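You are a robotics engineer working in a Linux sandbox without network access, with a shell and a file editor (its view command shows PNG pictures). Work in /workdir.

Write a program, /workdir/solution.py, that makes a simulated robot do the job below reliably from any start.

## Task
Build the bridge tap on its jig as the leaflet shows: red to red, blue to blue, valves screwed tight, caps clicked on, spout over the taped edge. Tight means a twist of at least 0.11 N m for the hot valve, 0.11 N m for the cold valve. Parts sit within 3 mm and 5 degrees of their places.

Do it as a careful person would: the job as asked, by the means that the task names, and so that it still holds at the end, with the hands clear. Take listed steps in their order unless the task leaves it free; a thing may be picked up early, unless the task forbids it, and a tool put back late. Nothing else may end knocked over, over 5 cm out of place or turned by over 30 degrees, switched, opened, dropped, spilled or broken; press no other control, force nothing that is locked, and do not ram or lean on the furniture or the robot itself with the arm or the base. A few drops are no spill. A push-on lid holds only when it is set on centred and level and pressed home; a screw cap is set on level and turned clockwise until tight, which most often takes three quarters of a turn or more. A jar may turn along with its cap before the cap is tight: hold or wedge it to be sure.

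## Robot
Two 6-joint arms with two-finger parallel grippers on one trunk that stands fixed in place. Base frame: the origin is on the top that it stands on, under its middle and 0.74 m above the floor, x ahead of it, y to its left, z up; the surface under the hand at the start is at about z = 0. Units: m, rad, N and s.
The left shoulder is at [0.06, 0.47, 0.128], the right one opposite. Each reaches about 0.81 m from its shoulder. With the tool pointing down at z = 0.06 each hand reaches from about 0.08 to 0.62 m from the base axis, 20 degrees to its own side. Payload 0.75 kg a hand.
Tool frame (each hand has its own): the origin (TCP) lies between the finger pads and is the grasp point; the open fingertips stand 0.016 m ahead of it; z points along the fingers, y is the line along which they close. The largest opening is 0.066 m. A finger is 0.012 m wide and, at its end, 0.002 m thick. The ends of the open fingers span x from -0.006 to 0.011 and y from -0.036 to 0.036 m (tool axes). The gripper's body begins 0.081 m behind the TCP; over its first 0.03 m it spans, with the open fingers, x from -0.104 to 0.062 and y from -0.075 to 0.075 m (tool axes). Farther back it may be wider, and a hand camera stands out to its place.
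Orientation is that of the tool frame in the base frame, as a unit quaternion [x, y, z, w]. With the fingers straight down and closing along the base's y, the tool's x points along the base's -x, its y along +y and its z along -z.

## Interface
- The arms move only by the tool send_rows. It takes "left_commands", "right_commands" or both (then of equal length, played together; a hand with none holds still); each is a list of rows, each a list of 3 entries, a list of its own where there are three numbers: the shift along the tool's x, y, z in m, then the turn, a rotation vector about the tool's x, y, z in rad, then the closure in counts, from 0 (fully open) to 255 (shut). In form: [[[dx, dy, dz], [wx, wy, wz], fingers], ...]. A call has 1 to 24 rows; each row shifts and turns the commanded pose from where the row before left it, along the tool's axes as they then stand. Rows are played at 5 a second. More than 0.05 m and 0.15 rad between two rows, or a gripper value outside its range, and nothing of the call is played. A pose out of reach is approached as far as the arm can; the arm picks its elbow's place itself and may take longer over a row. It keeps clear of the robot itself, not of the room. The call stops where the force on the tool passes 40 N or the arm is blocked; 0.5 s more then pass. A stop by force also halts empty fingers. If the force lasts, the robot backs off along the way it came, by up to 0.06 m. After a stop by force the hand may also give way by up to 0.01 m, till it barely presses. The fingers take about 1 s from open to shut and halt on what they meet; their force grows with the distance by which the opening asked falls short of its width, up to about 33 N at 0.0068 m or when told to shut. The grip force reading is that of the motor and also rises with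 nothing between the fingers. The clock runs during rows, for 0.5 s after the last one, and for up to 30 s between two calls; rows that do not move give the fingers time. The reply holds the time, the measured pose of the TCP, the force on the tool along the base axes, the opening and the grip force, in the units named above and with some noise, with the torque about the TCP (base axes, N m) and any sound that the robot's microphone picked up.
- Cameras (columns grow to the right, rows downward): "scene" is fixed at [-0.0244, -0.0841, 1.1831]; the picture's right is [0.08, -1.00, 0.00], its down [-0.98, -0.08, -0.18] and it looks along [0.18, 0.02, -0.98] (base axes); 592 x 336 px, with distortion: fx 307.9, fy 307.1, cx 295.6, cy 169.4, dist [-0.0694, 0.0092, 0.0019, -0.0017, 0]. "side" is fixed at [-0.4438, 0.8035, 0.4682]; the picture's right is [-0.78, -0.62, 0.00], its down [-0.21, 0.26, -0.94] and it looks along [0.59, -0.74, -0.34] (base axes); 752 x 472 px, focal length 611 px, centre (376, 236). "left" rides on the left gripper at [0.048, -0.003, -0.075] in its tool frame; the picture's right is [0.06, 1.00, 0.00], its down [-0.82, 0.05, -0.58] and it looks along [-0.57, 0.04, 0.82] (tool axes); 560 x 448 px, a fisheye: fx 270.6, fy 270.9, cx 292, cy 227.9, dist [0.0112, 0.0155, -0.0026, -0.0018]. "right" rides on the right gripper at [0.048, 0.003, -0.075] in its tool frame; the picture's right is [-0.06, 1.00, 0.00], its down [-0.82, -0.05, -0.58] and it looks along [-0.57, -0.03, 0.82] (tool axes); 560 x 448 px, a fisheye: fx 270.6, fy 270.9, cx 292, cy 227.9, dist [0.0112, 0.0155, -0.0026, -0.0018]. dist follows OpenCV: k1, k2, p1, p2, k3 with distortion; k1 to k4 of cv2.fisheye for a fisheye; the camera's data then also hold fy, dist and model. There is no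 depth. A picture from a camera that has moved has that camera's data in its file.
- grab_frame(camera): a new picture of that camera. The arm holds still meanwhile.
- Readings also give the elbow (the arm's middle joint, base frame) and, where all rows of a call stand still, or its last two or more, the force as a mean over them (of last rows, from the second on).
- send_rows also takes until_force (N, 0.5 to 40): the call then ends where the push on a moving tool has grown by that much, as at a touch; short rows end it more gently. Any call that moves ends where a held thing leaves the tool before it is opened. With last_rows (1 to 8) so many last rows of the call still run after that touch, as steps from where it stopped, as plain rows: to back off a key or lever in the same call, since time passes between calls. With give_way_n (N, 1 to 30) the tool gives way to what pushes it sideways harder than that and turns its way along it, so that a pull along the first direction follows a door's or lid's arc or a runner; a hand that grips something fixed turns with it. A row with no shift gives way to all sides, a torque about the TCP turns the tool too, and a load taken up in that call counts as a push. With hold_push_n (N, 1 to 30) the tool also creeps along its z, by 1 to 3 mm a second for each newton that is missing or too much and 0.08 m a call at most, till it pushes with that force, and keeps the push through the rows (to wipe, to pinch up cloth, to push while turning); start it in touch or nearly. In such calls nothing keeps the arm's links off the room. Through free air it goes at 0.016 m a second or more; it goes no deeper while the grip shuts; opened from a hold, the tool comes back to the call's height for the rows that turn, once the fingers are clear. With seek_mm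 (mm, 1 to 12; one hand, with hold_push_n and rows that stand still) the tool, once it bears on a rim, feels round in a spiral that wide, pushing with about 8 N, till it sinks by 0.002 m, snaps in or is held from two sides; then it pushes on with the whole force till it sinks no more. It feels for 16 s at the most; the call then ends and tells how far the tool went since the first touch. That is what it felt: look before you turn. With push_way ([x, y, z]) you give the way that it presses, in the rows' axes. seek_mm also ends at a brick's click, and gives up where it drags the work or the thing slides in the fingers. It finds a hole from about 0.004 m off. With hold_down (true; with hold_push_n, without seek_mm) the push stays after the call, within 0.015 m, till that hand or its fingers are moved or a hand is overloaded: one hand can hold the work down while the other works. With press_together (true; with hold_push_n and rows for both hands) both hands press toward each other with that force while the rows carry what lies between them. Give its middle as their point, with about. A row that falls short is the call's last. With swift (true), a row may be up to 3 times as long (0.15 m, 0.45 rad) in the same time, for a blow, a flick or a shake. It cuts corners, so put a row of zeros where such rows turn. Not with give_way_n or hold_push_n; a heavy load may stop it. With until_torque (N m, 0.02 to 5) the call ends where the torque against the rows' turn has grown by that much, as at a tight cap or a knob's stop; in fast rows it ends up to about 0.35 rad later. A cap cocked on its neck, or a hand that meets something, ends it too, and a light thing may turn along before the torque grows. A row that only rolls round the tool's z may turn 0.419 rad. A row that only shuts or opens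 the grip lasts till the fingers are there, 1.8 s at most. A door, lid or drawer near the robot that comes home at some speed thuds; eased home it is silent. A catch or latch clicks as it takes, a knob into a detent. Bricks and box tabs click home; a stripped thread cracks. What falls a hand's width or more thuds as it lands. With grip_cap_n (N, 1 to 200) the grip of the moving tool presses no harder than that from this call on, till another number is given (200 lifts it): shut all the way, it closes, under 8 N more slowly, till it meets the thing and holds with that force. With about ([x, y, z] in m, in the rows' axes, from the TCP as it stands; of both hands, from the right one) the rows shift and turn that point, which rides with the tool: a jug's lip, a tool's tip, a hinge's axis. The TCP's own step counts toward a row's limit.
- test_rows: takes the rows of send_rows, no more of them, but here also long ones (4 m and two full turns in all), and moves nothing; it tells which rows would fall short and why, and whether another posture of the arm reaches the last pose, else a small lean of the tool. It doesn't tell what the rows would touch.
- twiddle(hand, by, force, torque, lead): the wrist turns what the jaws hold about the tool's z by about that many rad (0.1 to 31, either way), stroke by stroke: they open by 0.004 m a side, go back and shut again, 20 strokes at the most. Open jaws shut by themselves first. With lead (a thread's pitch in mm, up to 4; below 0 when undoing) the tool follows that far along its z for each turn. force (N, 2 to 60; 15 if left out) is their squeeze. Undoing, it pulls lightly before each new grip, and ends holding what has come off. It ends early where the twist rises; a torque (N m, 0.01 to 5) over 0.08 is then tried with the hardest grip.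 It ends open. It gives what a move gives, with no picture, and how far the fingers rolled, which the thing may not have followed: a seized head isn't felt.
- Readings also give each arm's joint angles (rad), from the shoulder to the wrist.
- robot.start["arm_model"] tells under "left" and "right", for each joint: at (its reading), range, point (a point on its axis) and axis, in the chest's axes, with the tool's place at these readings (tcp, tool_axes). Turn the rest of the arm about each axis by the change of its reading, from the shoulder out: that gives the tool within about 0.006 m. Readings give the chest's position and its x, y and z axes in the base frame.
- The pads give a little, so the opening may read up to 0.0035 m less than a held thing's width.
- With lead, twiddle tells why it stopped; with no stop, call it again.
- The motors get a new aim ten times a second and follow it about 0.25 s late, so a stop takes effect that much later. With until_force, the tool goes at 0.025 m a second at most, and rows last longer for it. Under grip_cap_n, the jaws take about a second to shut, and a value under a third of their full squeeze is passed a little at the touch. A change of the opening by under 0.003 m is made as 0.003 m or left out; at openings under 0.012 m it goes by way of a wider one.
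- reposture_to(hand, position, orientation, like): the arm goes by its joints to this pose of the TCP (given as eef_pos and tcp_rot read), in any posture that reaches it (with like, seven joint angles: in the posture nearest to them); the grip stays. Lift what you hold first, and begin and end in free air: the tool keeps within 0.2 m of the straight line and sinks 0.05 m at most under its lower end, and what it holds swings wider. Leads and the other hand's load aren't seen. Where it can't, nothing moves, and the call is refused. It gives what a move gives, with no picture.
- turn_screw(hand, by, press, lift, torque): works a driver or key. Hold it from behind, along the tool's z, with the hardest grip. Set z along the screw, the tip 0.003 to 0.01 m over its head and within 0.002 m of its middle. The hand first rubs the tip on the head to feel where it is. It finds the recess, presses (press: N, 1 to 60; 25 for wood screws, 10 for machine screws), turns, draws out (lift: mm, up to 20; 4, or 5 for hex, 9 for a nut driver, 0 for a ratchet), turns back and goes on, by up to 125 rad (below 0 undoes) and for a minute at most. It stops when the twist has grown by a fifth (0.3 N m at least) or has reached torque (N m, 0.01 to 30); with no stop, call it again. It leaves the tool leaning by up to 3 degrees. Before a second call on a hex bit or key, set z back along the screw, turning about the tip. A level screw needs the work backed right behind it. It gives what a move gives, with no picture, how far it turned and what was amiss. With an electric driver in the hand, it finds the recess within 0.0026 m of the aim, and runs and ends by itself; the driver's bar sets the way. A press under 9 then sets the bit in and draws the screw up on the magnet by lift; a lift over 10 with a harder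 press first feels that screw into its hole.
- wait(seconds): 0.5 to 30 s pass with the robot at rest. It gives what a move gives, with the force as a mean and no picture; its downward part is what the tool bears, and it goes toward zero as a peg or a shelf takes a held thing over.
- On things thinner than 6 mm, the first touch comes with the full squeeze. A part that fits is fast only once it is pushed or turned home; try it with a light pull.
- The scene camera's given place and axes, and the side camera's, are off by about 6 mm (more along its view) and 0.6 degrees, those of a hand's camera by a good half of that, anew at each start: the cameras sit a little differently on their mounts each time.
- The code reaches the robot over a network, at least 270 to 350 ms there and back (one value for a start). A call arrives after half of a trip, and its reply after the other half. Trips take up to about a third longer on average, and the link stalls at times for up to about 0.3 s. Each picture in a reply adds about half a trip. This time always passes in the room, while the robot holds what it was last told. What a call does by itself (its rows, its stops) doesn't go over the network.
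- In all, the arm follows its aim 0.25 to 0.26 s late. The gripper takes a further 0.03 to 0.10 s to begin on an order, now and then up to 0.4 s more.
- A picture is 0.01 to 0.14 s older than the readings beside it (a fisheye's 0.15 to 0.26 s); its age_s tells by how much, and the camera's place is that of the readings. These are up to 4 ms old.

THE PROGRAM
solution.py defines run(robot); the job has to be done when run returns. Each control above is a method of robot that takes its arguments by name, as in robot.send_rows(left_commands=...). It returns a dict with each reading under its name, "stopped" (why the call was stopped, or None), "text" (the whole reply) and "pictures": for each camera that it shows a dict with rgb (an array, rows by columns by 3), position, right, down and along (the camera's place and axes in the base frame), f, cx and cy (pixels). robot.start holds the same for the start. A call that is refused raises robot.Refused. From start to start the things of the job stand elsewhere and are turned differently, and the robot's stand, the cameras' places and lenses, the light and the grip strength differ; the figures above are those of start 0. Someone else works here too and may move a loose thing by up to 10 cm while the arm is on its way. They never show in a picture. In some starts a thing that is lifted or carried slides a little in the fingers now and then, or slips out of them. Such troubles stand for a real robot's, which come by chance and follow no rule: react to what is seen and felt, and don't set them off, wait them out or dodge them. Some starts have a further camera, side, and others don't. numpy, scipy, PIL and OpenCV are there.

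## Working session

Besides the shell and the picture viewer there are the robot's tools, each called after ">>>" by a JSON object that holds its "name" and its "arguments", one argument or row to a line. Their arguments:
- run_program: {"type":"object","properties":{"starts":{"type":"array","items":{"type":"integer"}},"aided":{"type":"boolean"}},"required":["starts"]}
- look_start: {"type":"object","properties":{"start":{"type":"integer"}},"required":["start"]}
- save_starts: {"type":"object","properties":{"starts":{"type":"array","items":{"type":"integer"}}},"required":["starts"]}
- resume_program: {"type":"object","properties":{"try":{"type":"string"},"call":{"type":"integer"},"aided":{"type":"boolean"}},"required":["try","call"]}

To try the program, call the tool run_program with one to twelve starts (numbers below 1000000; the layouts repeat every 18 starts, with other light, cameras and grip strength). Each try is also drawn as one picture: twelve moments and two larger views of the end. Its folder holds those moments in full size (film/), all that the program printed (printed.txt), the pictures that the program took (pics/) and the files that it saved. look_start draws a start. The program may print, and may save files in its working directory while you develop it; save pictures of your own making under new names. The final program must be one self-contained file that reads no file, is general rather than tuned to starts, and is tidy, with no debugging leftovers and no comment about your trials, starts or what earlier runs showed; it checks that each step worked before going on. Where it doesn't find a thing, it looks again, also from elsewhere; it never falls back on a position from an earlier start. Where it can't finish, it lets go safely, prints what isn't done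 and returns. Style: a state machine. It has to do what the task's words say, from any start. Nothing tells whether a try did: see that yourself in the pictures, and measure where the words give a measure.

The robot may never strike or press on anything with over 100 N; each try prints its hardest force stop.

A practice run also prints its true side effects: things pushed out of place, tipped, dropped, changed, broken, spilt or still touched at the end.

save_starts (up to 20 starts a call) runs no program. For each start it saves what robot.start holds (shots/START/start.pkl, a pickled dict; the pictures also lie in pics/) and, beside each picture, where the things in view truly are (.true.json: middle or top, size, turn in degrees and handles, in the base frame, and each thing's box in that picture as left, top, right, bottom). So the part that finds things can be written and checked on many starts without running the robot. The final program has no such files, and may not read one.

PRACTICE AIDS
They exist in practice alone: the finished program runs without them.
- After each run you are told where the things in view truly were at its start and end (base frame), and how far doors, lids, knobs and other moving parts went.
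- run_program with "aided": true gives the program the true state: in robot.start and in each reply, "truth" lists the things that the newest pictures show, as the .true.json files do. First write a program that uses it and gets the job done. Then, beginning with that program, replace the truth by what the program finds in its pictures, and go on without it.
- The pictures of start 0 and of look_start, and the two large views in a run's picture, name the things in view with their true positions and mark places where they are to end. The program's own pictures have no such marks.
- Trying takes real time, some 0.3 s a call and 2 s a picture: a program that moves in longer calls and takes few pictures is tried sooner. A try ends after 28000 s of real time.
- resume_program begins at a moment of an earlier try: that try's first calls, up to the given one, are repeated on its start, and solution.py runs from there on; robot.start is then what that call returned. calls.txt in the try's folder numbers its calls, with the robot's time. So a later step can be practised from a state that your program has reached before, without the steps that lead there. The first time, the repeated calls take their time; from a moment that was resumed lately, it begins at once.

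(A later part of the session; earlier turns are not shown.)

```bash
cd /workdir && wc -l src/*.py dev/*.py && cat src/a_geometry.py src/b_shapes.py src/c_parts.py
```

```text
    94 src/a_geometry.py
   146 src/b_shapes.py
   137 src/c_parts.py
   176 src/d_vision.py
   114 src/e_arm.py
   209 src/f_hand.py
    71 src/g_calibration.py
    46 src/h_sight.py
    97 src/i_grasp.py
   219 src/k_job.py
    24 dev/aided.py
    60 dev/base0.py
    58 dev/devlog.py
    20 dev/exp1.py
    38 dev/exp2.py
     8 dev/exp3.py
    41 dev/exp_common.py
    30 dev/fake.py
    65 dev/lib.py
    13 dev/t1.py
     7 dev/t2.py
    11 dev/t3.py
    10 dev/t4.py
    40 dev/t5.py
    11 dev/t6.py
    38 dev/t7.py
    22 dev/t8.py
    23 dev/t9.py
    53 dev/t_cal.py
    18 dev/t_cal2.py
    11 dev/t_cal3.py
    13 dev/t_fing.py
    29 dev/t_fing2.py
    25 dev/t_fric.py
    32 dev/t_jig.py
    17 dev/truthy.py
    33 dev/util.py
  2059 total
import cv2
import numpy as np
from scipy.spatial import ConvexHull
from scipy.spatial.transform import Rotation

MM = 0.001
DEG = np.pi / 180
UP = np.array([0.0, 0.0, 1.0])


# ---------------------------------------------------------------- rigid motions

def turn(vector):
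    return cv2.Rodrigues(np.asarray(vector, float))[0]


def turn_vector(rotation):
    return Rotation.from_matrix(rotation).as_rotvec()


def frame(place=(0, 0, 0), rotation=None):
    pose = np.eye(4)
    pose[:3, 3] = place
    if rotation is not None:
        pose[:3, :3] = rotation
    return pose


def shift(x=0.0, y=0.0, z=0.0):
    return frame((x, y, z))


def about_x(angle):
    return frame(rotation=turn((angle, 0, 0)))


def about_y(angle):
    return frame(rotation=turn((0, angle, 0)))


def about_z(angle):
    return frame(rotation=turn((0, 0, angle)))


def inverse(pose):
    return frame(-pose[:3, :3].T @ pose[:3, 3], pose[:3, :3].T)


def apply(pose, points):
    return np.asarray(points, float) @ pose[:3, :3].T + pose[:3, 3]


def nudge(twist):
    """The pose of a twist: three shifts, then a rotation vector."""
    return frame(twist[:3], turn(twist[3:]))


def twist_of(pose):
    return np.concatenate([pose[:3, 3], turn_vector(pose[:3, :3])])


def carry(pose):
    """The matrix that rewrites a twist from a pose's own frame into its parent's."""
    rotation = pose[:3, :3]
    matrix = np.zeros((6, 6))
    matrix[:3, :3] = matrix[3:, 3:] = rotation
    matrix[:3, 3:] = np.cross(pose[:3, 3], rotation.T).T
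    return matrix


def spread(shifts, turns):
    """A covariance from standard deviations in mm and degrees."""
    return np.diag(np.concatenate([np.ones(3) * shifts * MM, np.ones(3) * turns * DEG]) ** 2)


def unit(vector):
    vector = np.asarray(vector, float)
    return vector / np.maximum(np.linalg.norm(vector, axis=-1, keepdims=True), 1e-12)


def length(vector):
    return float(np.linalg.norm(vector))


def wrap(angle, period=2 * np.pi):
    return (angle + period / 2) % period - period / 2


def angle_between(a, b):
    return float(np.arccos(np.clip(unit(a) @ unit(b), -1, 1)))


def heading(pose):
    return float(np.arctan2(pose[1, 0], pose[0, 0]))


# ---------------------------------------------------------------- solids and their visible edges

GAP = 0.15 * MM


class Lathe:
    """A solid of revolution. Its outline runs from the foot outward and up, as (radius, height, edge weight) in mm."""

    def __init__(self, outline, pose=None, pitch=2.0, side=1.0):
        outline = np.array(outline, float)
        self.pose = np.eye(4) if pose is None else pose
        self.side = side
        radius, height = outline[:, 0] * MM, outline[:, 1] * MM
        self.r, self.z, self.dr, self.dz = radius[:-1], height[:-1], np.diff(radius), np.diff(height)
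        self.normal = unit(np.stack([self.dz, -self.dr], 1))
        padded = np.vstack([self.normal[:1], self.normal, self.normal[-1:]])
        corner = unit(padded[:-1] + padded[1:])
        rims = []
        for i in np.nonzero(outline[:, 2])[0]:
            count = max(12, 4 * int(1.5 * outline[i, 0] / pitch + 0.37))
            angle = (np.arange(count) + 0.5) * 2 * np.pi / count
            out = np.stack([np.cos(angle), np.sin(angle), 0 * angle], 1)
            rims.append(np.column_stack([out * radius[i] + UP * height[i], np.cross(UP, out),
                                         out * corner[i, 0] + UP * corner[i, 1], np.full(count, outline[i, 2])]))
        self.rims = np.vstack(rims) if rims else np.zeros((0, 10))
        counts = (np.hypot(self.dr, self.dz) / (pitch * MM) + 0.37).astype(int) * (self.dz > 1e-9)
        self.band = np.repeat(np.arange(len(counts)), counts)
        self.along = np.concatenate([(np.arange(n) + 0.5) / max(n, 1) for n in counts])

    def edges(self, eye):
        """Rows of point, tangent, outward direction and weight: the rims, and the flanks as seen from the eye."""
        i = self.band
        r, z = self.r[i] + self.along * self.dr[i], self.z[i] + self.along * self.dz[i]
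        nr, nz = self.normal[i].T
        cosine = (r - nz / nr * (eye[2] - z)) / max(np.hypot(eye[0], eye[1]), 1e-9)
        rows = [self.rims]
        for sign in (1, -1):
            angle = np.arctan2(eye[1], eye[0]) + sign * np.arccos(np.clip(cosine, -1, 1))
            c, s = np.cos(angle), np.sin(angle)
            rows.append(np.column_stack([r * c, r * s, z, -nz * c, -nz * s, nr, nr * c, nr * s, nz,
                                         self.side * (np.abs(cosine) < 0.95)]))
        return np.vstack(rows)

    def hides(self, points, eye):
        d = eye - points
        flat = np.abs(self.dz) < 1e-9
        dd, pd = (d[:, :2] ** 2).sum(1)[:, None], (points[:, :2] * d[:, :2]).sum(1)[:, None]
        pp = (points[:, :2] ** 2).sum(1)[:, None]
        pz, dz = points[:, 2:], np.where(np.abs(d[:, 2:]) < 1e-9, 1e-9, d[:, 2:])
        t = (self.z[flat] - pz) / dz
        share = (np.sqrt(np.maximum(pp + 2 * pd * t + dd * t * t, 0)) - self.r[flat]) / self.dr[flat]
        hit = ((t > 0) & (t < 1) & (share >= 0) & (share <= 1)).any(1)
        slope = self.dr[~flat] / self.dz[~flat]
        r0, r1 = self.r[~flat] + slope * (pz - self.z[~flat]), slope * dz
        a, b, c = dd - r1 * r1 + 1e-15, pd - r0 * r1, pp - r0 * r0
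        square = b * b - a * c
        for sign in (1, -1):
            t = (-b + sign * np.sqrt(np.maximum(square, 0))) / a
            share = (pz + t * dz - self.z[~flat]) / self.dz[~flat]
            hit |= ((square > 0) & (t > 0) & (t < 1) & (share >= 0) & (share <= 1)).any(1)
        return hit


class Block:
    """The convex hull of some corners (mm), with those of its edges that show, as (corner, corner, weight)."""

    def __init__(self, corners, lines, pose=None, pitch=2.0):
        self.pose = np.eye(4) if pose is None else pose
        self.corners = np.array(corners, float) * MM
        planes = ConvexHull(self.corners).equations
        planes = planes[np.unique(planes.round(6), axis=0, return_index=True)[1]]
        self.normals, self.limits = planes[:, :3], -planes[:, 3]
        rows = []
        for i, j, weight in lines:
            start, end = self.corners[i], self.corners[j]
            depth = self.limits - self.normals @ (start + end) / 2
            way = unit(self.normals[depth < depth.min() + 1e-5].sum(0))
            count = int(length(end - start) / (pitch * MM) + 0.37) if weight else 0
            rows += [[*(start + (end - start) * (k + 0.5) / count), *unit(end - start), *way, weight] for k in range(count)]
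        self.rows = np.array(rows).reshape(-1, 10)

    def edges(self, eye):
        return self.rows.copy()

    def hides(self, points, eye):
        rate = (eye - points) @ self.normals.T + 1e-15
        t = (self.limits - points @ self.normals.T) / rate
        return np.where(rate < 0, t, 0).max(1).clip(0) < np.where(rate > 0, t, 1).min(1).clip(None, 1) - 1e-9


def prism(corners, low, high, pose=None, pitch=2.0, weights=(1, 1, 1), top=None):
    """A polygon drawn from one height to another; the weights are those of its foot, side and top edges."""
    n = len(corners)
    lines = [line for i in range(n) for line in ((i, (i + 1) % n, weights[0]), (i, n + i, weights[1]),
                                                 (n + i, n + (i + 1) % n, weights[2]))]
    return Block([(*c, low) for c in corners] + [(*c, high) for c in top or corners], lines, pose, pitch)


def rectangle(x, y, wide, deep):
    return [(x - wide / 2, y - deep / 2), (x + wide / 2, y - deep / 2), (x + wide / 2, y + deep / 2),
            (x - wide / 2, y + deep / 2)]


class Shape:
    """Solids that move as one."""

    def __init__(self, solids):
        self.solids = [(solid, solid.pose, inverse(solid.pose)) for solid in solids]

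    def joined(self, other, pose):
        both = Shape([])
        both.solids = self.solids + [(solid, pose @ place, back @ inverse(pose)) for solid, place, back in other.solids]
        return both

    def edges(self, eye):
        parts = []
        for solid, place, back in self.solids:
            rows = solid.edges(apply(back, eye))
            rows[:, :9] = (rows[:, :9].reshape(-1, 3) @ place[:3, :3].T).reshape(-1, 9)
            rows[:, :3] += place[:3, 3]
            parts.append(rows)
        return np.vstack(parts)

    def hides(self, points, eye):
        hidden = np.zeros(len(points), bool)
        for solid, _, back in self.solids:
            hidden[~hidden] = solid.hides(apply(back, points[~hidden]), apply(back, eye))
        return hidden

    def visible_edges(self, eye):
        rows = self.edges(eye)
        rows = rows[rows[:, 9] > 0]
        return rows[~self.hides(rows[:, :3] + GAP * rows[:, 6:9], eye)]


def box(x, y, z, pose=np.eye(4)):
    """An obstacle that spans these ranges (mm) in a frame."""
    low, high = np.array([x, y, z], float).T * MM
    return pose @ frame((low + high) / 2), (high - low) / 2, False


def post(radius, low, high, pose=np.eye(4)):
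    """A round obstacle (mm) about a frame's z."""
    return pose @ shift(z=(low + high) / 2 * MM), np.array([radius, radius, (high - low) / 2]) * MM, True


# ---------------------------------------------------------------- the things of the job (mm)

PEG_Y = 0.09
BOARD_TOP = 0.03
PEG_TOP = 0.08


def jig_shape():
    solids = [prism(rectangle(0, 0, 120, 300), 1.7, 30, pitch=6, weights=(0.3, 0.2, 0.5), top=rectangle(-0.4, 0, 119, 298.7))]
    for sign in (1, -1):
        solids.append(prism(rectangle(-45.9, sign * 90, 20, 44.1), 30, 30.1, pitch=3, weights=(0, 0, 1.5)))
        solids.append(Lathe([(7.3, 30, 0), (7.15, 30, 1), (7.15, 77.5, 0.5), (5.25, 80, 0.5), (0, 80, 0)],
                            shift(y=sign * PEG_Y), pitch=3))
    return Shape(solids)


def finger_shape(opening):
    """Both fingers, in the tool's frame."""
    corners = [(8.15, 0, 16), (-1.8, 0, 15.8), (-22.9, 5.4, -48), (19.5, 4.6, -38.4),
               (8.15, 1.85, 16), (-1.8, 1.85, 15.8), (-22.9, 22, -48), (19.5, 23.6, -38.4)]
    return Shape([Block([(x, sign * (y + opening / MM / 2), z) for x, y, z in corners],
                        [(0, 1, 2), (1, 2, 1), (4, 7, 1), (0, 4, 1)], pitch=1.5) for sign in (1, -1)])


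JIG = jig_shape()

JIG_PIECES = [box((-60, 60), (-150, 150), (0, 30)), box((-80, 80), (-10, 10), (0, 7)),
              post(7, 30, 80, shift(y=PEG_Y)), post(7, 30, 80, shift(y=-PEG_Y))]
TABLE_PIECES = [box((-1000, 1000), (-1000, 1000), (-500, 0))]
FIXED_PIECES = [box((735, 900), (-1000, 1000), (0, 1000)),
                post(52, 0, 45), post(30, 0, 110), box((-18, 18), (-18, 18), (0, 700), shift(z=0.08) @ about_y(-0.29))]
FOOT_PIECES = [post(102, -130, -50), box((-60, 60), (-60, 60), (-130, 45)), box((-190, 0), (-105, 105), (-130, -50))]

PARTS_BOARD = Shape([prism(rectangle(0, 0, 190, 140), 1, 22, pitch=6, weights=(0.4, 0.2, 0.6))]
                    + [Lathe([(7.71, 22, 0), (7.7, 22.05, 3), (0, 22.05, 0)], shift(x, -0.01)) for x in (-0.01, -0.065)])
PARTS_BOARD_PIECES = [box((-95, 95), (-70, 70), (0, 22)), post(7, 0, 50, shift(0.055, 0.04))]
SPOUT_ON_BOARD = shift(0.055, 0.04, 0.0225) @ about_z(-90 * DEG) @ about_y(3 * DEG)
LEAFLET_LEAN = about_y(36.3 * DEG)
LEAFLET = Shape([prism(rectangle(1, 0, 2, 420), 0, 329, LEAFLET_LEAN, pitch=10)])
LEAFLET_PIECES = [box((-4, 60), (-215, 215), (0, 335), LEAFLET_LEAN)]


class Kind:
    """A kind of part. Its frame has its origin under the middle of its foot and z along the way that it goes on.

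    The fingers pinch it across its axis at the grip height, where it is that wide (mm), from one of the azimuths and
    tilted off the axis by one of the tilts; tilts gives a price for each. Symmetry is the turn that leaves it the same."""

    def __init__(self, name, solids, pieces, grip, width, tilts, symmetry=0.0, azimuths=range(0, 360, 15)):
        self.name, self.shape, self.pieces = name, Shape(solids), pieces
        self.grip, self.width, self.tilts = grip * MM, width * MM, tilts
        self.symmetry, self.azimuths = symmetry * DEG, np.array(azimuths) * DEG
        self.balls = np.vstack([rim_balls(piece) for piece in pieces])
        self.height = self.balls[:, 2].max()
        self.radius = np.hypot(self.balls[:, 0], self.balls[:, 1]).max()


def rim_balls(piece):
    """Points along the rims of a round obstacle, as balls of no size."""
    pose, (radius, _, half), _ = piece
    angles = np.arange(0, 360, 45 if radius > 0.012 else 90) * DEG
    points = [(radius * np.cos(a), radius * np.sin(a), z) for z in np.linspace(-half, half, 2 + int(half / 0.02)) for a in angles]
    return np.column_stack([apply(pose, points), np.zeros(len(points))])


def tube(radius, low, high, pose, **options):
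    return Lathe([(0, low, 0), (radius, low, 0), (radius, high, 0), (0, high, 0)], pose, **options)


FLAT_TILTS = {0: 0.0, 10: 0.1, 20: 0.5, 30: 1.5, 40: 4.0}
ARMS = [shift(z=0.008) @ about_z(k * 90 * DEG) @ about_y(90 * DEG) for k in range(4)]
PILLARS = [shift(y=PEG_Y), shift(y=-PEG_Y)]
BRIDGE = [shift(z=0.06) @ about_x(sign * 90 * DEG) for sign in (1, -1)]
BEND = [shift(0.0555, 0, 0.127) @ about_y((k + 0.5) * 18 * DEG) @ shift(-0.0553) for k in range(10)]
OUTLET = shift(0.111, 0, 0.127)
HEXAGON = [(11 * np.cos(a), 11 * np.sin(a)) for a in (np.arange(6) + 0.5) * 60 * DEG]

FLANGE = Kind("base flange", [
    Lathe([(7.7, 0, 0), (25, 0, 0.6), (25, 8.7, 0.3), (23.3, 9.8, 0), (19.3, 11.4, 0), (16.45, 11.5, 0.3), (16.45, 16, 1),
           (7.7, 16, 2), (7.7, 0.01, 0)])],
    [post(25, 0, 10), post(16.5, 10, 16)], 6, 50, FLAT_TILTS)
BODY = Kind("tap body", [
    *[Lathe([(0, 0, 0), (16, 0, 0.6), (16, 4, 0), (14.45, 12, 0), (14.45, 42, 0), (16, 48, 0), (16, 76, 1.5), (16, 88, 1.5),
             (16, 95, 0.6), (8.65, 95, 1.5), (8.65, 75, 0), (0, 75, 0)], pose, pitch=3, side=0.6) for pose in PILLARS],
    *[tube(9, 12, 76, pose, pitch=4, side=0.6) for pose in BRIDGE],
    Lathe([(0, 48, 0), (15.45, 48, 0.5), (15.45, 85, 0.5), (7.8, 85, 1), (7.8, 103, 1), (7.8, 113, 1), (7.8, 120.5, 0),
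           (6.3, 122, 1), (0, 122, 0)])],
    [*[post(16, 0, 95, pose) for pose in PILLARS], post(9, -74, 74, BRIDGE[0]), post(15.5, 48, 85), post(8, 85, 122)],
    75, 31, {0: 0.0, 10: 0.1, 20: 0.3, 30: 0.7, 40: 2.0, 50: 3.5}, 360)
VALVE = Kind("valve", [
    Lathe([(0, 0, 0), (6, 0, 0.5), (7, 1.1, 0.3), (7, 16, 0), (0, 16, 0)]), prism(HEXAGON, 16, 28, weights=(1, 0.6, 1)),
    Lathe([(0, 28, 0), (8.6, 28, 1), (8.6, 33.6, 1), (3.9, 33.6, 0.5), (3.9, 61.4, 0), (3.3, 62, 1), (0, 62, 0)])],
    [post(7.5, 0, 16), post(9.5, 16, 34), post(4, 34, 62)], 23, 21, {45: 0.0, 55: 0.3, 65: 1.0, 90: 0.0, 105: 0.3, 120: 0.6, 135: 1.0})
SHROUD = Kind("valve shroud", [
    Lathe([(4.35, 0, 0), (16, 0, 0.8), (16, 15.1, 0), (14.3, 19.8, 0), (10.8, 22.8, 0), (4.35, 23, 3), (4.35, 0.01, 0)])],
    [post(16, 0, 23)], 9, 32, FLAT_TILTS)
HANDLE = Kind("cross handle", [
    Lathe([(4.2, 0, 0), (10.4, 0, 0.5), (10.4, 14.3, 0), (9.45, 16, 1), (4.2, 16, 2.5), (4.2, 0.01, 0)], side=0.5),
    *[Lathe([(0, 8, 0), (3.45, 8, 0), (3.45, 18.6, 0), (5.5, 22.6, 0), (5.5, 26.1, 0), (2.8, 29, 0.3), (0, 29, 0)], pose, 1.5)
      for pose in ARMS]],
    [post(10.5, 0, 16), *[post(4.5, 16, 29, pose) for pose in ARMS]], 8.5, 21, FLAT_TILTS, 90, range(45, 360, 90))
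CAP = Kind("index cap", [Lathe([(0, 0, 0), (9.35, 0, 1), (9.35, 10.4, 0.5), (6.3, 13.2, 0), (0, 14, 0)], pitch=1.5)],
           [post(9.5, 0, 14)], 7, 19, FLAT_TILTS)
RING = Kind("bearing ring", [Lathe([(8.85, 0, 0), (15.55, 0, 0.4), (15.55, 9, 1), (8.85, 9, 1), (8.85, 0.01, 0)], side=0.4)],
            [post(15.5, 0, 9)], 6, 31, FLAT_TILTS)
SPOUT = Kind("spout", [
    Lathe([(0, 0, 0), (14.55, 0, 0.7), (14.55, 36, 0.4), (10.5, 43.5, 0.3), (10.5, 127, 0), (0, 127, 0)], pitch=3),
    *[tube(10.5, -8.8, 8.8, pose, pitch=4) for pose in BEND],
    Lathe([(0, -28.5, 0), (11.8, -28.5, 0.7), (11.8, -14.6, 0.5), (10.5, -14.6, 0), (10.5, 0, 0), (0, 0, 0)], OUTLET, 3)],
    [post(14.5, 0, 40), post(10.5, 40, 127), *[post(11, -10, 10, pose) for pose in BEND], post(12, -29, 0, OUTLET)],
    52, 21, {45: 1.0, 55: 0.3, 65: 0.0, 75: 0.0}, 360, range(0, 360, 10))


class Step:
    """One line of the leaflet: a part, its seat in the jig's frame and how far above that it meets what takes it (mm)."""

    def __init__(self, kind, end, height, entry, push, marked=False, yaw=0):
        self.kind, self.colour = kind, end if marked else None
        self.name = f"{kind.name} ({end})" if end else kind.name
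        self.seat = shift(0, {"red": PEG_Y, "blue": -PEG_Y, None: 0}[end], height * MM) @ about_z(yaw * DEG)
        self.entry, self.push = entry * MM, push
        self.part, self.done, self.tries = None, False, 0


def leaflet_steps():
    ends = ("red", "blue")
    return [*[Step(FLANGE, end, 30, 50, 8) for end in ends], Step(BODY, None, 46, 34, 10),
            *[Step(VALVE, end, 125, 16, 6, marked=True) for end in ends], *[Step(SHROUD, end, 141, 46, 8) for end in ends],
            *[Step(HANDLE, end, 164, 23, 8) for end in ends], *[Step(CAP, end, 180, 7, 12, marked=True) for end in ends],
            Step(RING, None, 131, 37, 8), Step(SPOUT, None, 140, 28, 25, yaw=180)]


class Part:
    def __init__(self, kind, pose, colour=None):
        self.kind, self.pose, self.colour = kind, pose, colour
```

```bash
cd /workdir && cat src/d_vision.py src/e_arm.py
```

```text
# ---------------------------------------------------------------- pictures, and fitting shapes to them

EDGE_FLOOR = 0.014
DIRECTIONS = 8


class View:
    """One picture with its lens."""

    def __init__(self, picture):
        self.rgb = np.ascontiguousarray(picture["rgb"])
        self.height, self.width = self.rgb.shape[:2]
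        self.focal = np.array([picture["f"], picture.get("fy", picture["f"])], float)
        self.centre = np.array([picture["cx"], picture["cy"]], float)
        self.fisheye = picture.get("model") == "fisheye"
        self.dist = np.array(picture.get("dist", np.zeros(5)), float)
        axes = np.array([picture["right"], picture["down"], picture["along"]], float).T
        self.told = frame(picture["position"], Rotation.from_matrix(axes).as_matrix())
        self.pose = self.told
        pixels = self.rgb[::4, ::4].reshape(-1, 3)
        self.ground = np.median(pixels[pixels[:, 1] >= np.percentile(pixels[:, 1], 50)], axis=0).astype(np.float32) + 1
        self.colour = cv2.GaussianBlur(self.rgb.astype(np.float32), (0, 0), 0.7) / self.ground
        red, green, blue = cv2.split(self.colour)
        self.tones = cv2.merge([(red + 2 * green + blue) / 4, 1.2 * (red - green), 0.7 * (green - blue)])
        rows, columns = np.mgrid[:self.height, :self.width]
        self.usable = (np.minimum(rows, self.height - 1 - rows) > 2) & (np.minimum(columns, self.width - 1 - columns) > 2)
        if self.fisheye:
            self.usable &= np.hypot(columns - self.centre[0], rows - self.centre[1]) < 285
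        self._responses = None

    def project(self, points):
        """Pixels of points in the camera's frame."""
        k = self.dist
        if self.fisheye:
            r = np.maximum(np.hypot(points[..., 0], points[..., 1]), 1e-12)
            t = np.arctan2(r, points[..., 2])
            tt = t * t
            plane = points[..., :2] * (t * (1 + tt * (k[0] + tt * (k[1] + tt * (k[2] + tt * k[3])))) / r)[..., None]
        else:
            x, y = np.moveaxis(points[..., :2] / np.maximum(points[..., 2:], 1e-3), -1, 0)
            rr = np.minimum(x * x + y * y, 3)
            gain = 1 + rr * (k[0] + rr * (k[1] + rr * k[4]))
            plane = np.stack([x * gain + 2 * k[2] * x * y + k[3] * (rr + 2 * x * x),
                              y * gain + 2 * k[3] * x * y + k[2] * (rr + 2 * y * y)], -1)
        return plane * self.focal + self.centre

    def ray(self, pixel):
        """The direction of a pixel in the camera's frame."""
        wanted = (np.asarray(pixel, float) - self.centre) / self.focal
        guess = wanted.copy()
        for _ in range(6):
            size = np.maximum(np.linalg.norm(guess, axis=-1, keepdims=True), 1e-9)
            way = np.concatenate([guess, size / np.tan(size) if self.fisheye else np.ones_like(size)], -1)
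            guess = guess + wanted - (self.project(way) - self.centre) / self.focal
        return unit(way)

    def sees(self, pixels):
        index = np.rint(pixels).astype(int)
        return self.usable[index[..., 1].clip(0, self.height - 1), index[..., 0].clip(0, self.width - 1)]

    def sample(self, image, pixels):
        pixels = pixels.astype(np.float32)
        return cv2.remap(image, pixels[..., 0], pixels[..., 1], cv2.INTER_LINEAR, borderMode=cv2.BORDER_REPLICATE)

    def responses(self):
        """How much each pixel looks like an edge, for each of a few directions."""
        if self._responses is None:
            gx, gy = (cv2.Scharr(self.tones, -1, *order, scale=1 / 32) for order in ((1, 0), (0, 1)))
            xx, xy, yy = (gx * gx).sum(2), (gx * gy).sum(2), (gy * gy).sum(2)
            angles = np.arange(DIRECTIONS) * np.pi / DIRECTIONS
            across = [np.sqrt(np.maximum(c * c * xx + 2 * c * s * xy + s * s * yy, 0))
                      for c, s in zip(np.cos(angles).tolist(), np.sin(angles).tolist())]
            self._responses = []
            for i in range(DIRECTIONS):
                clear = np.maximum(across[i] - across[(i + DIRECTIONS // 2) % DIRECTIONS], 0)
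                level = clear * clear / (clear * clear + (1.5 * EDGE_FLOOR) ** 2)
                self._responses.append(np.where(self.usable, level, np.float32(0.2)))
        return self._responses


class Contour:
    """The edge points of a shape that a view should show, with the shape at a pose in the camera's frame."""

    def __init__(self, view, shape, pose, screens=()):
        rows = shape.visible_edges(inverse(pose)[:3, 3])
        seen = apply(pose, rows[:, :3])
        pixels = view.project(seen)
        tangent = view.project(seen + 1e-4 * rows[:, 3:6] @ pose[:3, :3].T) - pixels
        scale = 1e-4 * view.focal[0] / np.linalg.norm(seen, axis=1)
        keep = view.sees(pixels) & (np.linalg.norm(tangent, axis=1) > 0.15 * scale)
        self.share = keep.sum() / max(len(keep), 1)
        for screen, place in screens:
            back = inverse(place)
            lifted = apply(back @ pose, rows[:, :3] + GAP * rows[:, 6:9])
            keep[keep] = ~screen.hides(lifted[keep], back[:3, 3])
        self.points, self.pixels, self.weights = rows[keep, :3], pixels[keep], rows[keep, 9]
        self.tangents = unit(tangent[keep])
        self.normals = self.tangents[:, ::-1] * [1, -1]

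    def nearest_edges(self, view, reach):
        """For each point, the offset of the likeliest edge across it and how clear that edge is (0 to 1)."""
        steps = np.arange(-np.ceil(reach) - 1.5, np.ceil(reach) + 1.75, 0.5)
        line = self.pixels[:, None] + steps[:, None] * self.normals[:, None]
        left, middle, right = (view.sample(view.tones, line + k * self.tangents[:, None]) for k in (-1, 0, 1))
        tones = (left + middle + right) / 3
        across = np.linalg.norm(tones[:, 2:] - tones[:, :-2], axis=2)
        along = np.linalg.norm(right - left, axis=2)[:, 1:-1] / 2
        before, here, after = across[:, :-2], across[:, 1:-1], across[:, 2:]
        offsets = steps[2:-2] + 0.25 * (before - after) / np.minimum(before - 2 * here + after, -1e-9)
        clear = np.maximum(here - along[:, 1:-1], 0)
        level = clear ** 2 / (clear ** 2 + EDGE_FLOOR ** 2) * (here >= before) * (here > after) * view.sees(line[:, 2:-2])
        offsets = np.where(level > 0, offsets, reach)
        best = (level * (clear + 1e-9) ** 0.25 * np.exp(-np.square(offsets / reach))).argmax(1)
        index = np.arange(len(best))
        return offsets[index, best], level[index, best]


class Fit:
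    """A shape's pose in the camera's frame, how well the edges agree (0 to 1), and what the picture alone fixes."""

    def __init__(self, pose, score=0.0, count=0, information=None, surprise=0.0):
        self.pose, self.score, self.count, self.surprise = pose, score, count, surprise
        self.information = np.zeros((6, 6)) if information is None else information


def fit_shape(view, shape, guess, doubt, start=None, reaches=(4, 2.5, 1.5, 1.2), screens=()):
    """Moves a shape onto the picture's edges; doubt is the covariance of the guess, in the shape's own frame."""
    pose = guess if start is None else start
    prior = np.linalg.inv(doubt)
    for reach in reaches:
        contour = Contour(view, shape, pose, screens)
        if len(contour.points) < 12:
            return Fit(pose)
        offsets, level = contour.nearest_edges(view, reach)
        seen = apply(pose, contour.points)
        slope = np.stack([((view.project(seen + 1e-5 * axis) - contour.pixels) * contour.normals).sum(1) / 1e-5
                          for axis in pose[:3, :3].T], 1)
        jacobian = np.hstack([slope, np.cross(contour.points, slope)])
        strayed = twist_of(inverse(guess) @ pose)
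        step = np.zeros(6)
        for width in (1.0, 0.6, 0.4, 0.4):
            error = offsets - jacobian @ step
            weights = contour.weights * level / (1 + np.square(error / (width * reach))) ** 2
            information = (jacobian.T * weights) @ jacobian
            step = np.linalg.solve(information + prior, (jacobian.T * weights) @ offsets - prior @ strayed)
        pose = pose @ nudge(step)
    agree = level * np.exp(-0.5 * np.square((offsets - jacobian @ step) / 0.7))
    strayed = twist_of(inverse(guess) @ pose)
    return Fit(pose, float(agree @ contour.weights / contour.weights.sum()), len(agree), information,
               float(np.sqrt(strayed @ prior @ strayed)))


def slide_shape(view, shape, pose, radius, peaks=1, screens=()):
    """Slides a shape's outline over the picture; gives the best scores, each with the pose swung to that place."""
    contour = Contour(view, shape, pose, screens)
    if len(contour.points) < 12:
        return []
    responses = view.responses()
    radius = int(radius)
    total = np.zeros((2 * radius + 1, 2 * radius + 1), np.float32)
    bins = np.rint(np.arctan2(contour.normals[:, 1], contour.normals[:, 0]) / np.pi * DIRECTIONS).astype(int) % DIRECTIONS
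    chosen = np.unique(np.linspace(0, len(bins) - 1, 160).astype(int))
    for i in chosen:
        x, y = np.rint(contour.pixels[i]).tolist()
        total += float(contour.weights[i]) * cv2.getRectSubPix(responses[bins[i]], total.shape, (x, y))
    total /= contour.weights[chosen].sum()
    middle = contour.pixels.mean(0)
    found = []
    for _ in range(peaks):
        y, x = np.unravel_index(total.argmax(), total.shape)
        old, new = view.ray(np.array([middle, middle + [x - radius, y - radius]]))
        found.append((float(total[y, x]), frame(rotation=turn(np.cross(old, new))) @ pose))
        total[max(y - 3, 0):y + 4, max(x - 3, 0):x + 4] = 0
    return found


# ---------------------------------------------------------------- the arm's geometry and the room

JOINT_LOW = np.array([-3.0, -1.75, 0.38, -2.3, 0.25, -2.97])
JOINT_HIGH = np.array([3.0, 1.17, 2.7, 2.3, 2.14, 2.97])
UPPER_ARM = np.array([0.0595, 0.0, 0.3])
FOREARM = 0.3
WRIST_TO_TOOL = 0.1998
FULL_OPENING = 0.066
FINGERS_DOWN = np.diag([-1.0, 1.0, -1.0, 1.0])


def spins(angles, axis):
    matrices = np.zeros((len(angles), 3, 3))
    a, b = (axis + 1) % 3, (axis + 2) % 3
    matrices[:, axis, axis] = 1
    matrices[:, a, a] = matrices[:, b, b] = np.cos(angles)
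    matrices[:, b, a] = np.sin(angles)
    matrices[:, a, b] = -matrices[:, b, a]
    return matrices


class Linkage:
    """One six-joint arm, elbow up."""

    def __init__(self, model, chest):
        self.shoulder = np.array(model["point"][1]) + chest
        self.sense = np.sign(model["axis"][0][2])

    def links(self, joints):
        """Elbow, wrist, tool place and tool axes for rows of joint angles."""
        q = np.atleast_2d(joints).T
        axes = spins(self.sense * q[0], 2) @ spins(q[1], 1)
        elbow = self.shoulder + axes @ UPPER_ARM
        axes = axes @ spins(q[2], 1)
        wrist = elbow + FOREARM * axes[:, :, 2]
        axes = axes @ spins(self.sense * q[3], 2) @ spins(q[4], 1) @ spins(self.sense * q[5], 2)
        return elbow, wrist, wrist + WRIST_TO_TOOL * axes[:, :, 2], axes

    def forward(self, joints):
        _, _, place, axes = self.links(joints)
        return frame(place[0], axes[0])

    def solve(self, pose):
        """Joint angles for a tool pose, or for an array of them; a pose out of reach gives a straight elbow."""
        poses = pose.reshape(-1, 4, 4)
        x, y, z = (poses[:, :3, 3] - WRIST_TO_TOOL * poses[:, :3, 2] - self.shoulder).T
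        upper, crook = length(UPPER_ARM), np.arctan2(UPPER_ARM[0], UPPER_ARM[2])
        bend = np.arccos(np.clip((x * x + y * y + z * z - upper ** 2 - FOREARM ** 2) / (2 * upper * FOREARM), -1, 1))
        lean = np.arctan2(np.hypot(x, y), z) - np.arctan2(FOREARM * np.sin(bend), upper + FOREARM * np.cos(bend))
        swing = np.arctan2(y, x)
        rest = (spins(swing, 2) @ spins(lean + bend, 1)).transpose(0, 2, 1) @ poses[:, :3, :3]
        joints = [self.sense * swing, lean - crook, bend + crook, self.sense * np.arctan2(rest[:, 1, 2], rest[:, 0, 2]),
                  np.arccos(np.clip(rest[:, 2, 2], -1, 1)), self.sense * np.arctan2(rest[:, 2, 1], -rest[:, 2, 0])]
        return np.stack(joints, 1).reshape(*pose.shape[:-2], 6)


def joint_margin(joints):
    return np.minimum(joints - JOINT_LOW, JOINT_HIGH - joints).min(-1)


def tool_pose(place, yaw, tilt=0.0, roll=0.0):
    """Fingers down, then tilted to point toward the yaw's way; with no roll the camera is on the side behind."""
    return frame(place) @ about_z(yaw) @ about_y(-tilt) @ FINGERS_DOWN @ about_z(roll)


def hand_balls(opening):
    """Balls (x, y, z, radius) that fill the hand, in the tool's frame."""
    half = opening / MM / 2
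    balls = [(52, 0, -80, 15), (30, 0, -85, 16), (-78, 0, -120, 30), (-48, 0, -122, 20), (0, 0, -135, 42), (0, 0, -170, 36)]
    for sign in (1, -1):
        balls += [(x, sign * (half + y), z, r) for x, y, z, r in (
            (6, 1.5, 13.5, 2.5), (0, 1.5, 13.5, 2.5), (7, 4, 6, 3.5), (-1.5, 4, 6, 3.5), (7, 6.5, -3, 5), (-3, 6.5, -3, 5),
            (8, 10, -16, 7), (-6, 10, -16, 7), (9, 14, -32, 10), (-8, 14, -32, 10), (14, 17, -52, 13), (-10, 17, -52, 14),
            (0, 18, -70, 18))]
        balls += [(x, sign * y, -98, 19) for x in (-14, 14) for y in (25, 57)]
    balls = np.array(balls)
    balls[:, 3] += 0.04 * (13.5 - balls[:, 2]).clip(0, 110)
    return balls * MM


class Room:
    """Obstacles by their owners: boxes and cylinders, each as a pose, half sizes and whether it is round."""

    def __init__(self):
        self.things = {}

    def put(self, owner, pieces, pose=np.eye(4)):
        self.things[owner] = [(inverse(pose @ place), half, is_round) for place, half, is_round in pieces]

    def drop(self, owner):
        self.things.pop(owner, None)

    def gaps(self, balls, without=(), horizon=0.05):
        """The least distance to any obstacle, up to the horizon, for each row of balls."""
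        least = np.full(len(balls), horizon)
        if not len(balls):
            return least
        middles = balls[:, :, :3].mean(1)
        spans = (np.linalg.norm(balls[:, :, :3] - middles[:, None], axis=2) + balls[:, :, 3]).max(1)
        for piece in (piece for owner, pieces in self.things.items() if owner not in without for piece in pieces):
            near = distance_to(piece, middles) - spans < least
            least[near] = np.minimum(least[near], (distance_to(piece, balls[near, :, :3]) - balls[near, :, 3]).min(1))
        return least


def distance_to(piece, points):
    back, half, is_round = piece
    local = np.abs(apply(back, points))
    if is_round:
        local[..., 0], local[..., 1] = np.hypot(local[..., 0], local[..., 1]), 0
    out = local - half
    return np.sqrt(np.square(np.maximum(out, 0)).sum(-1)) + np.minimum(out.max(-1), 0)
```

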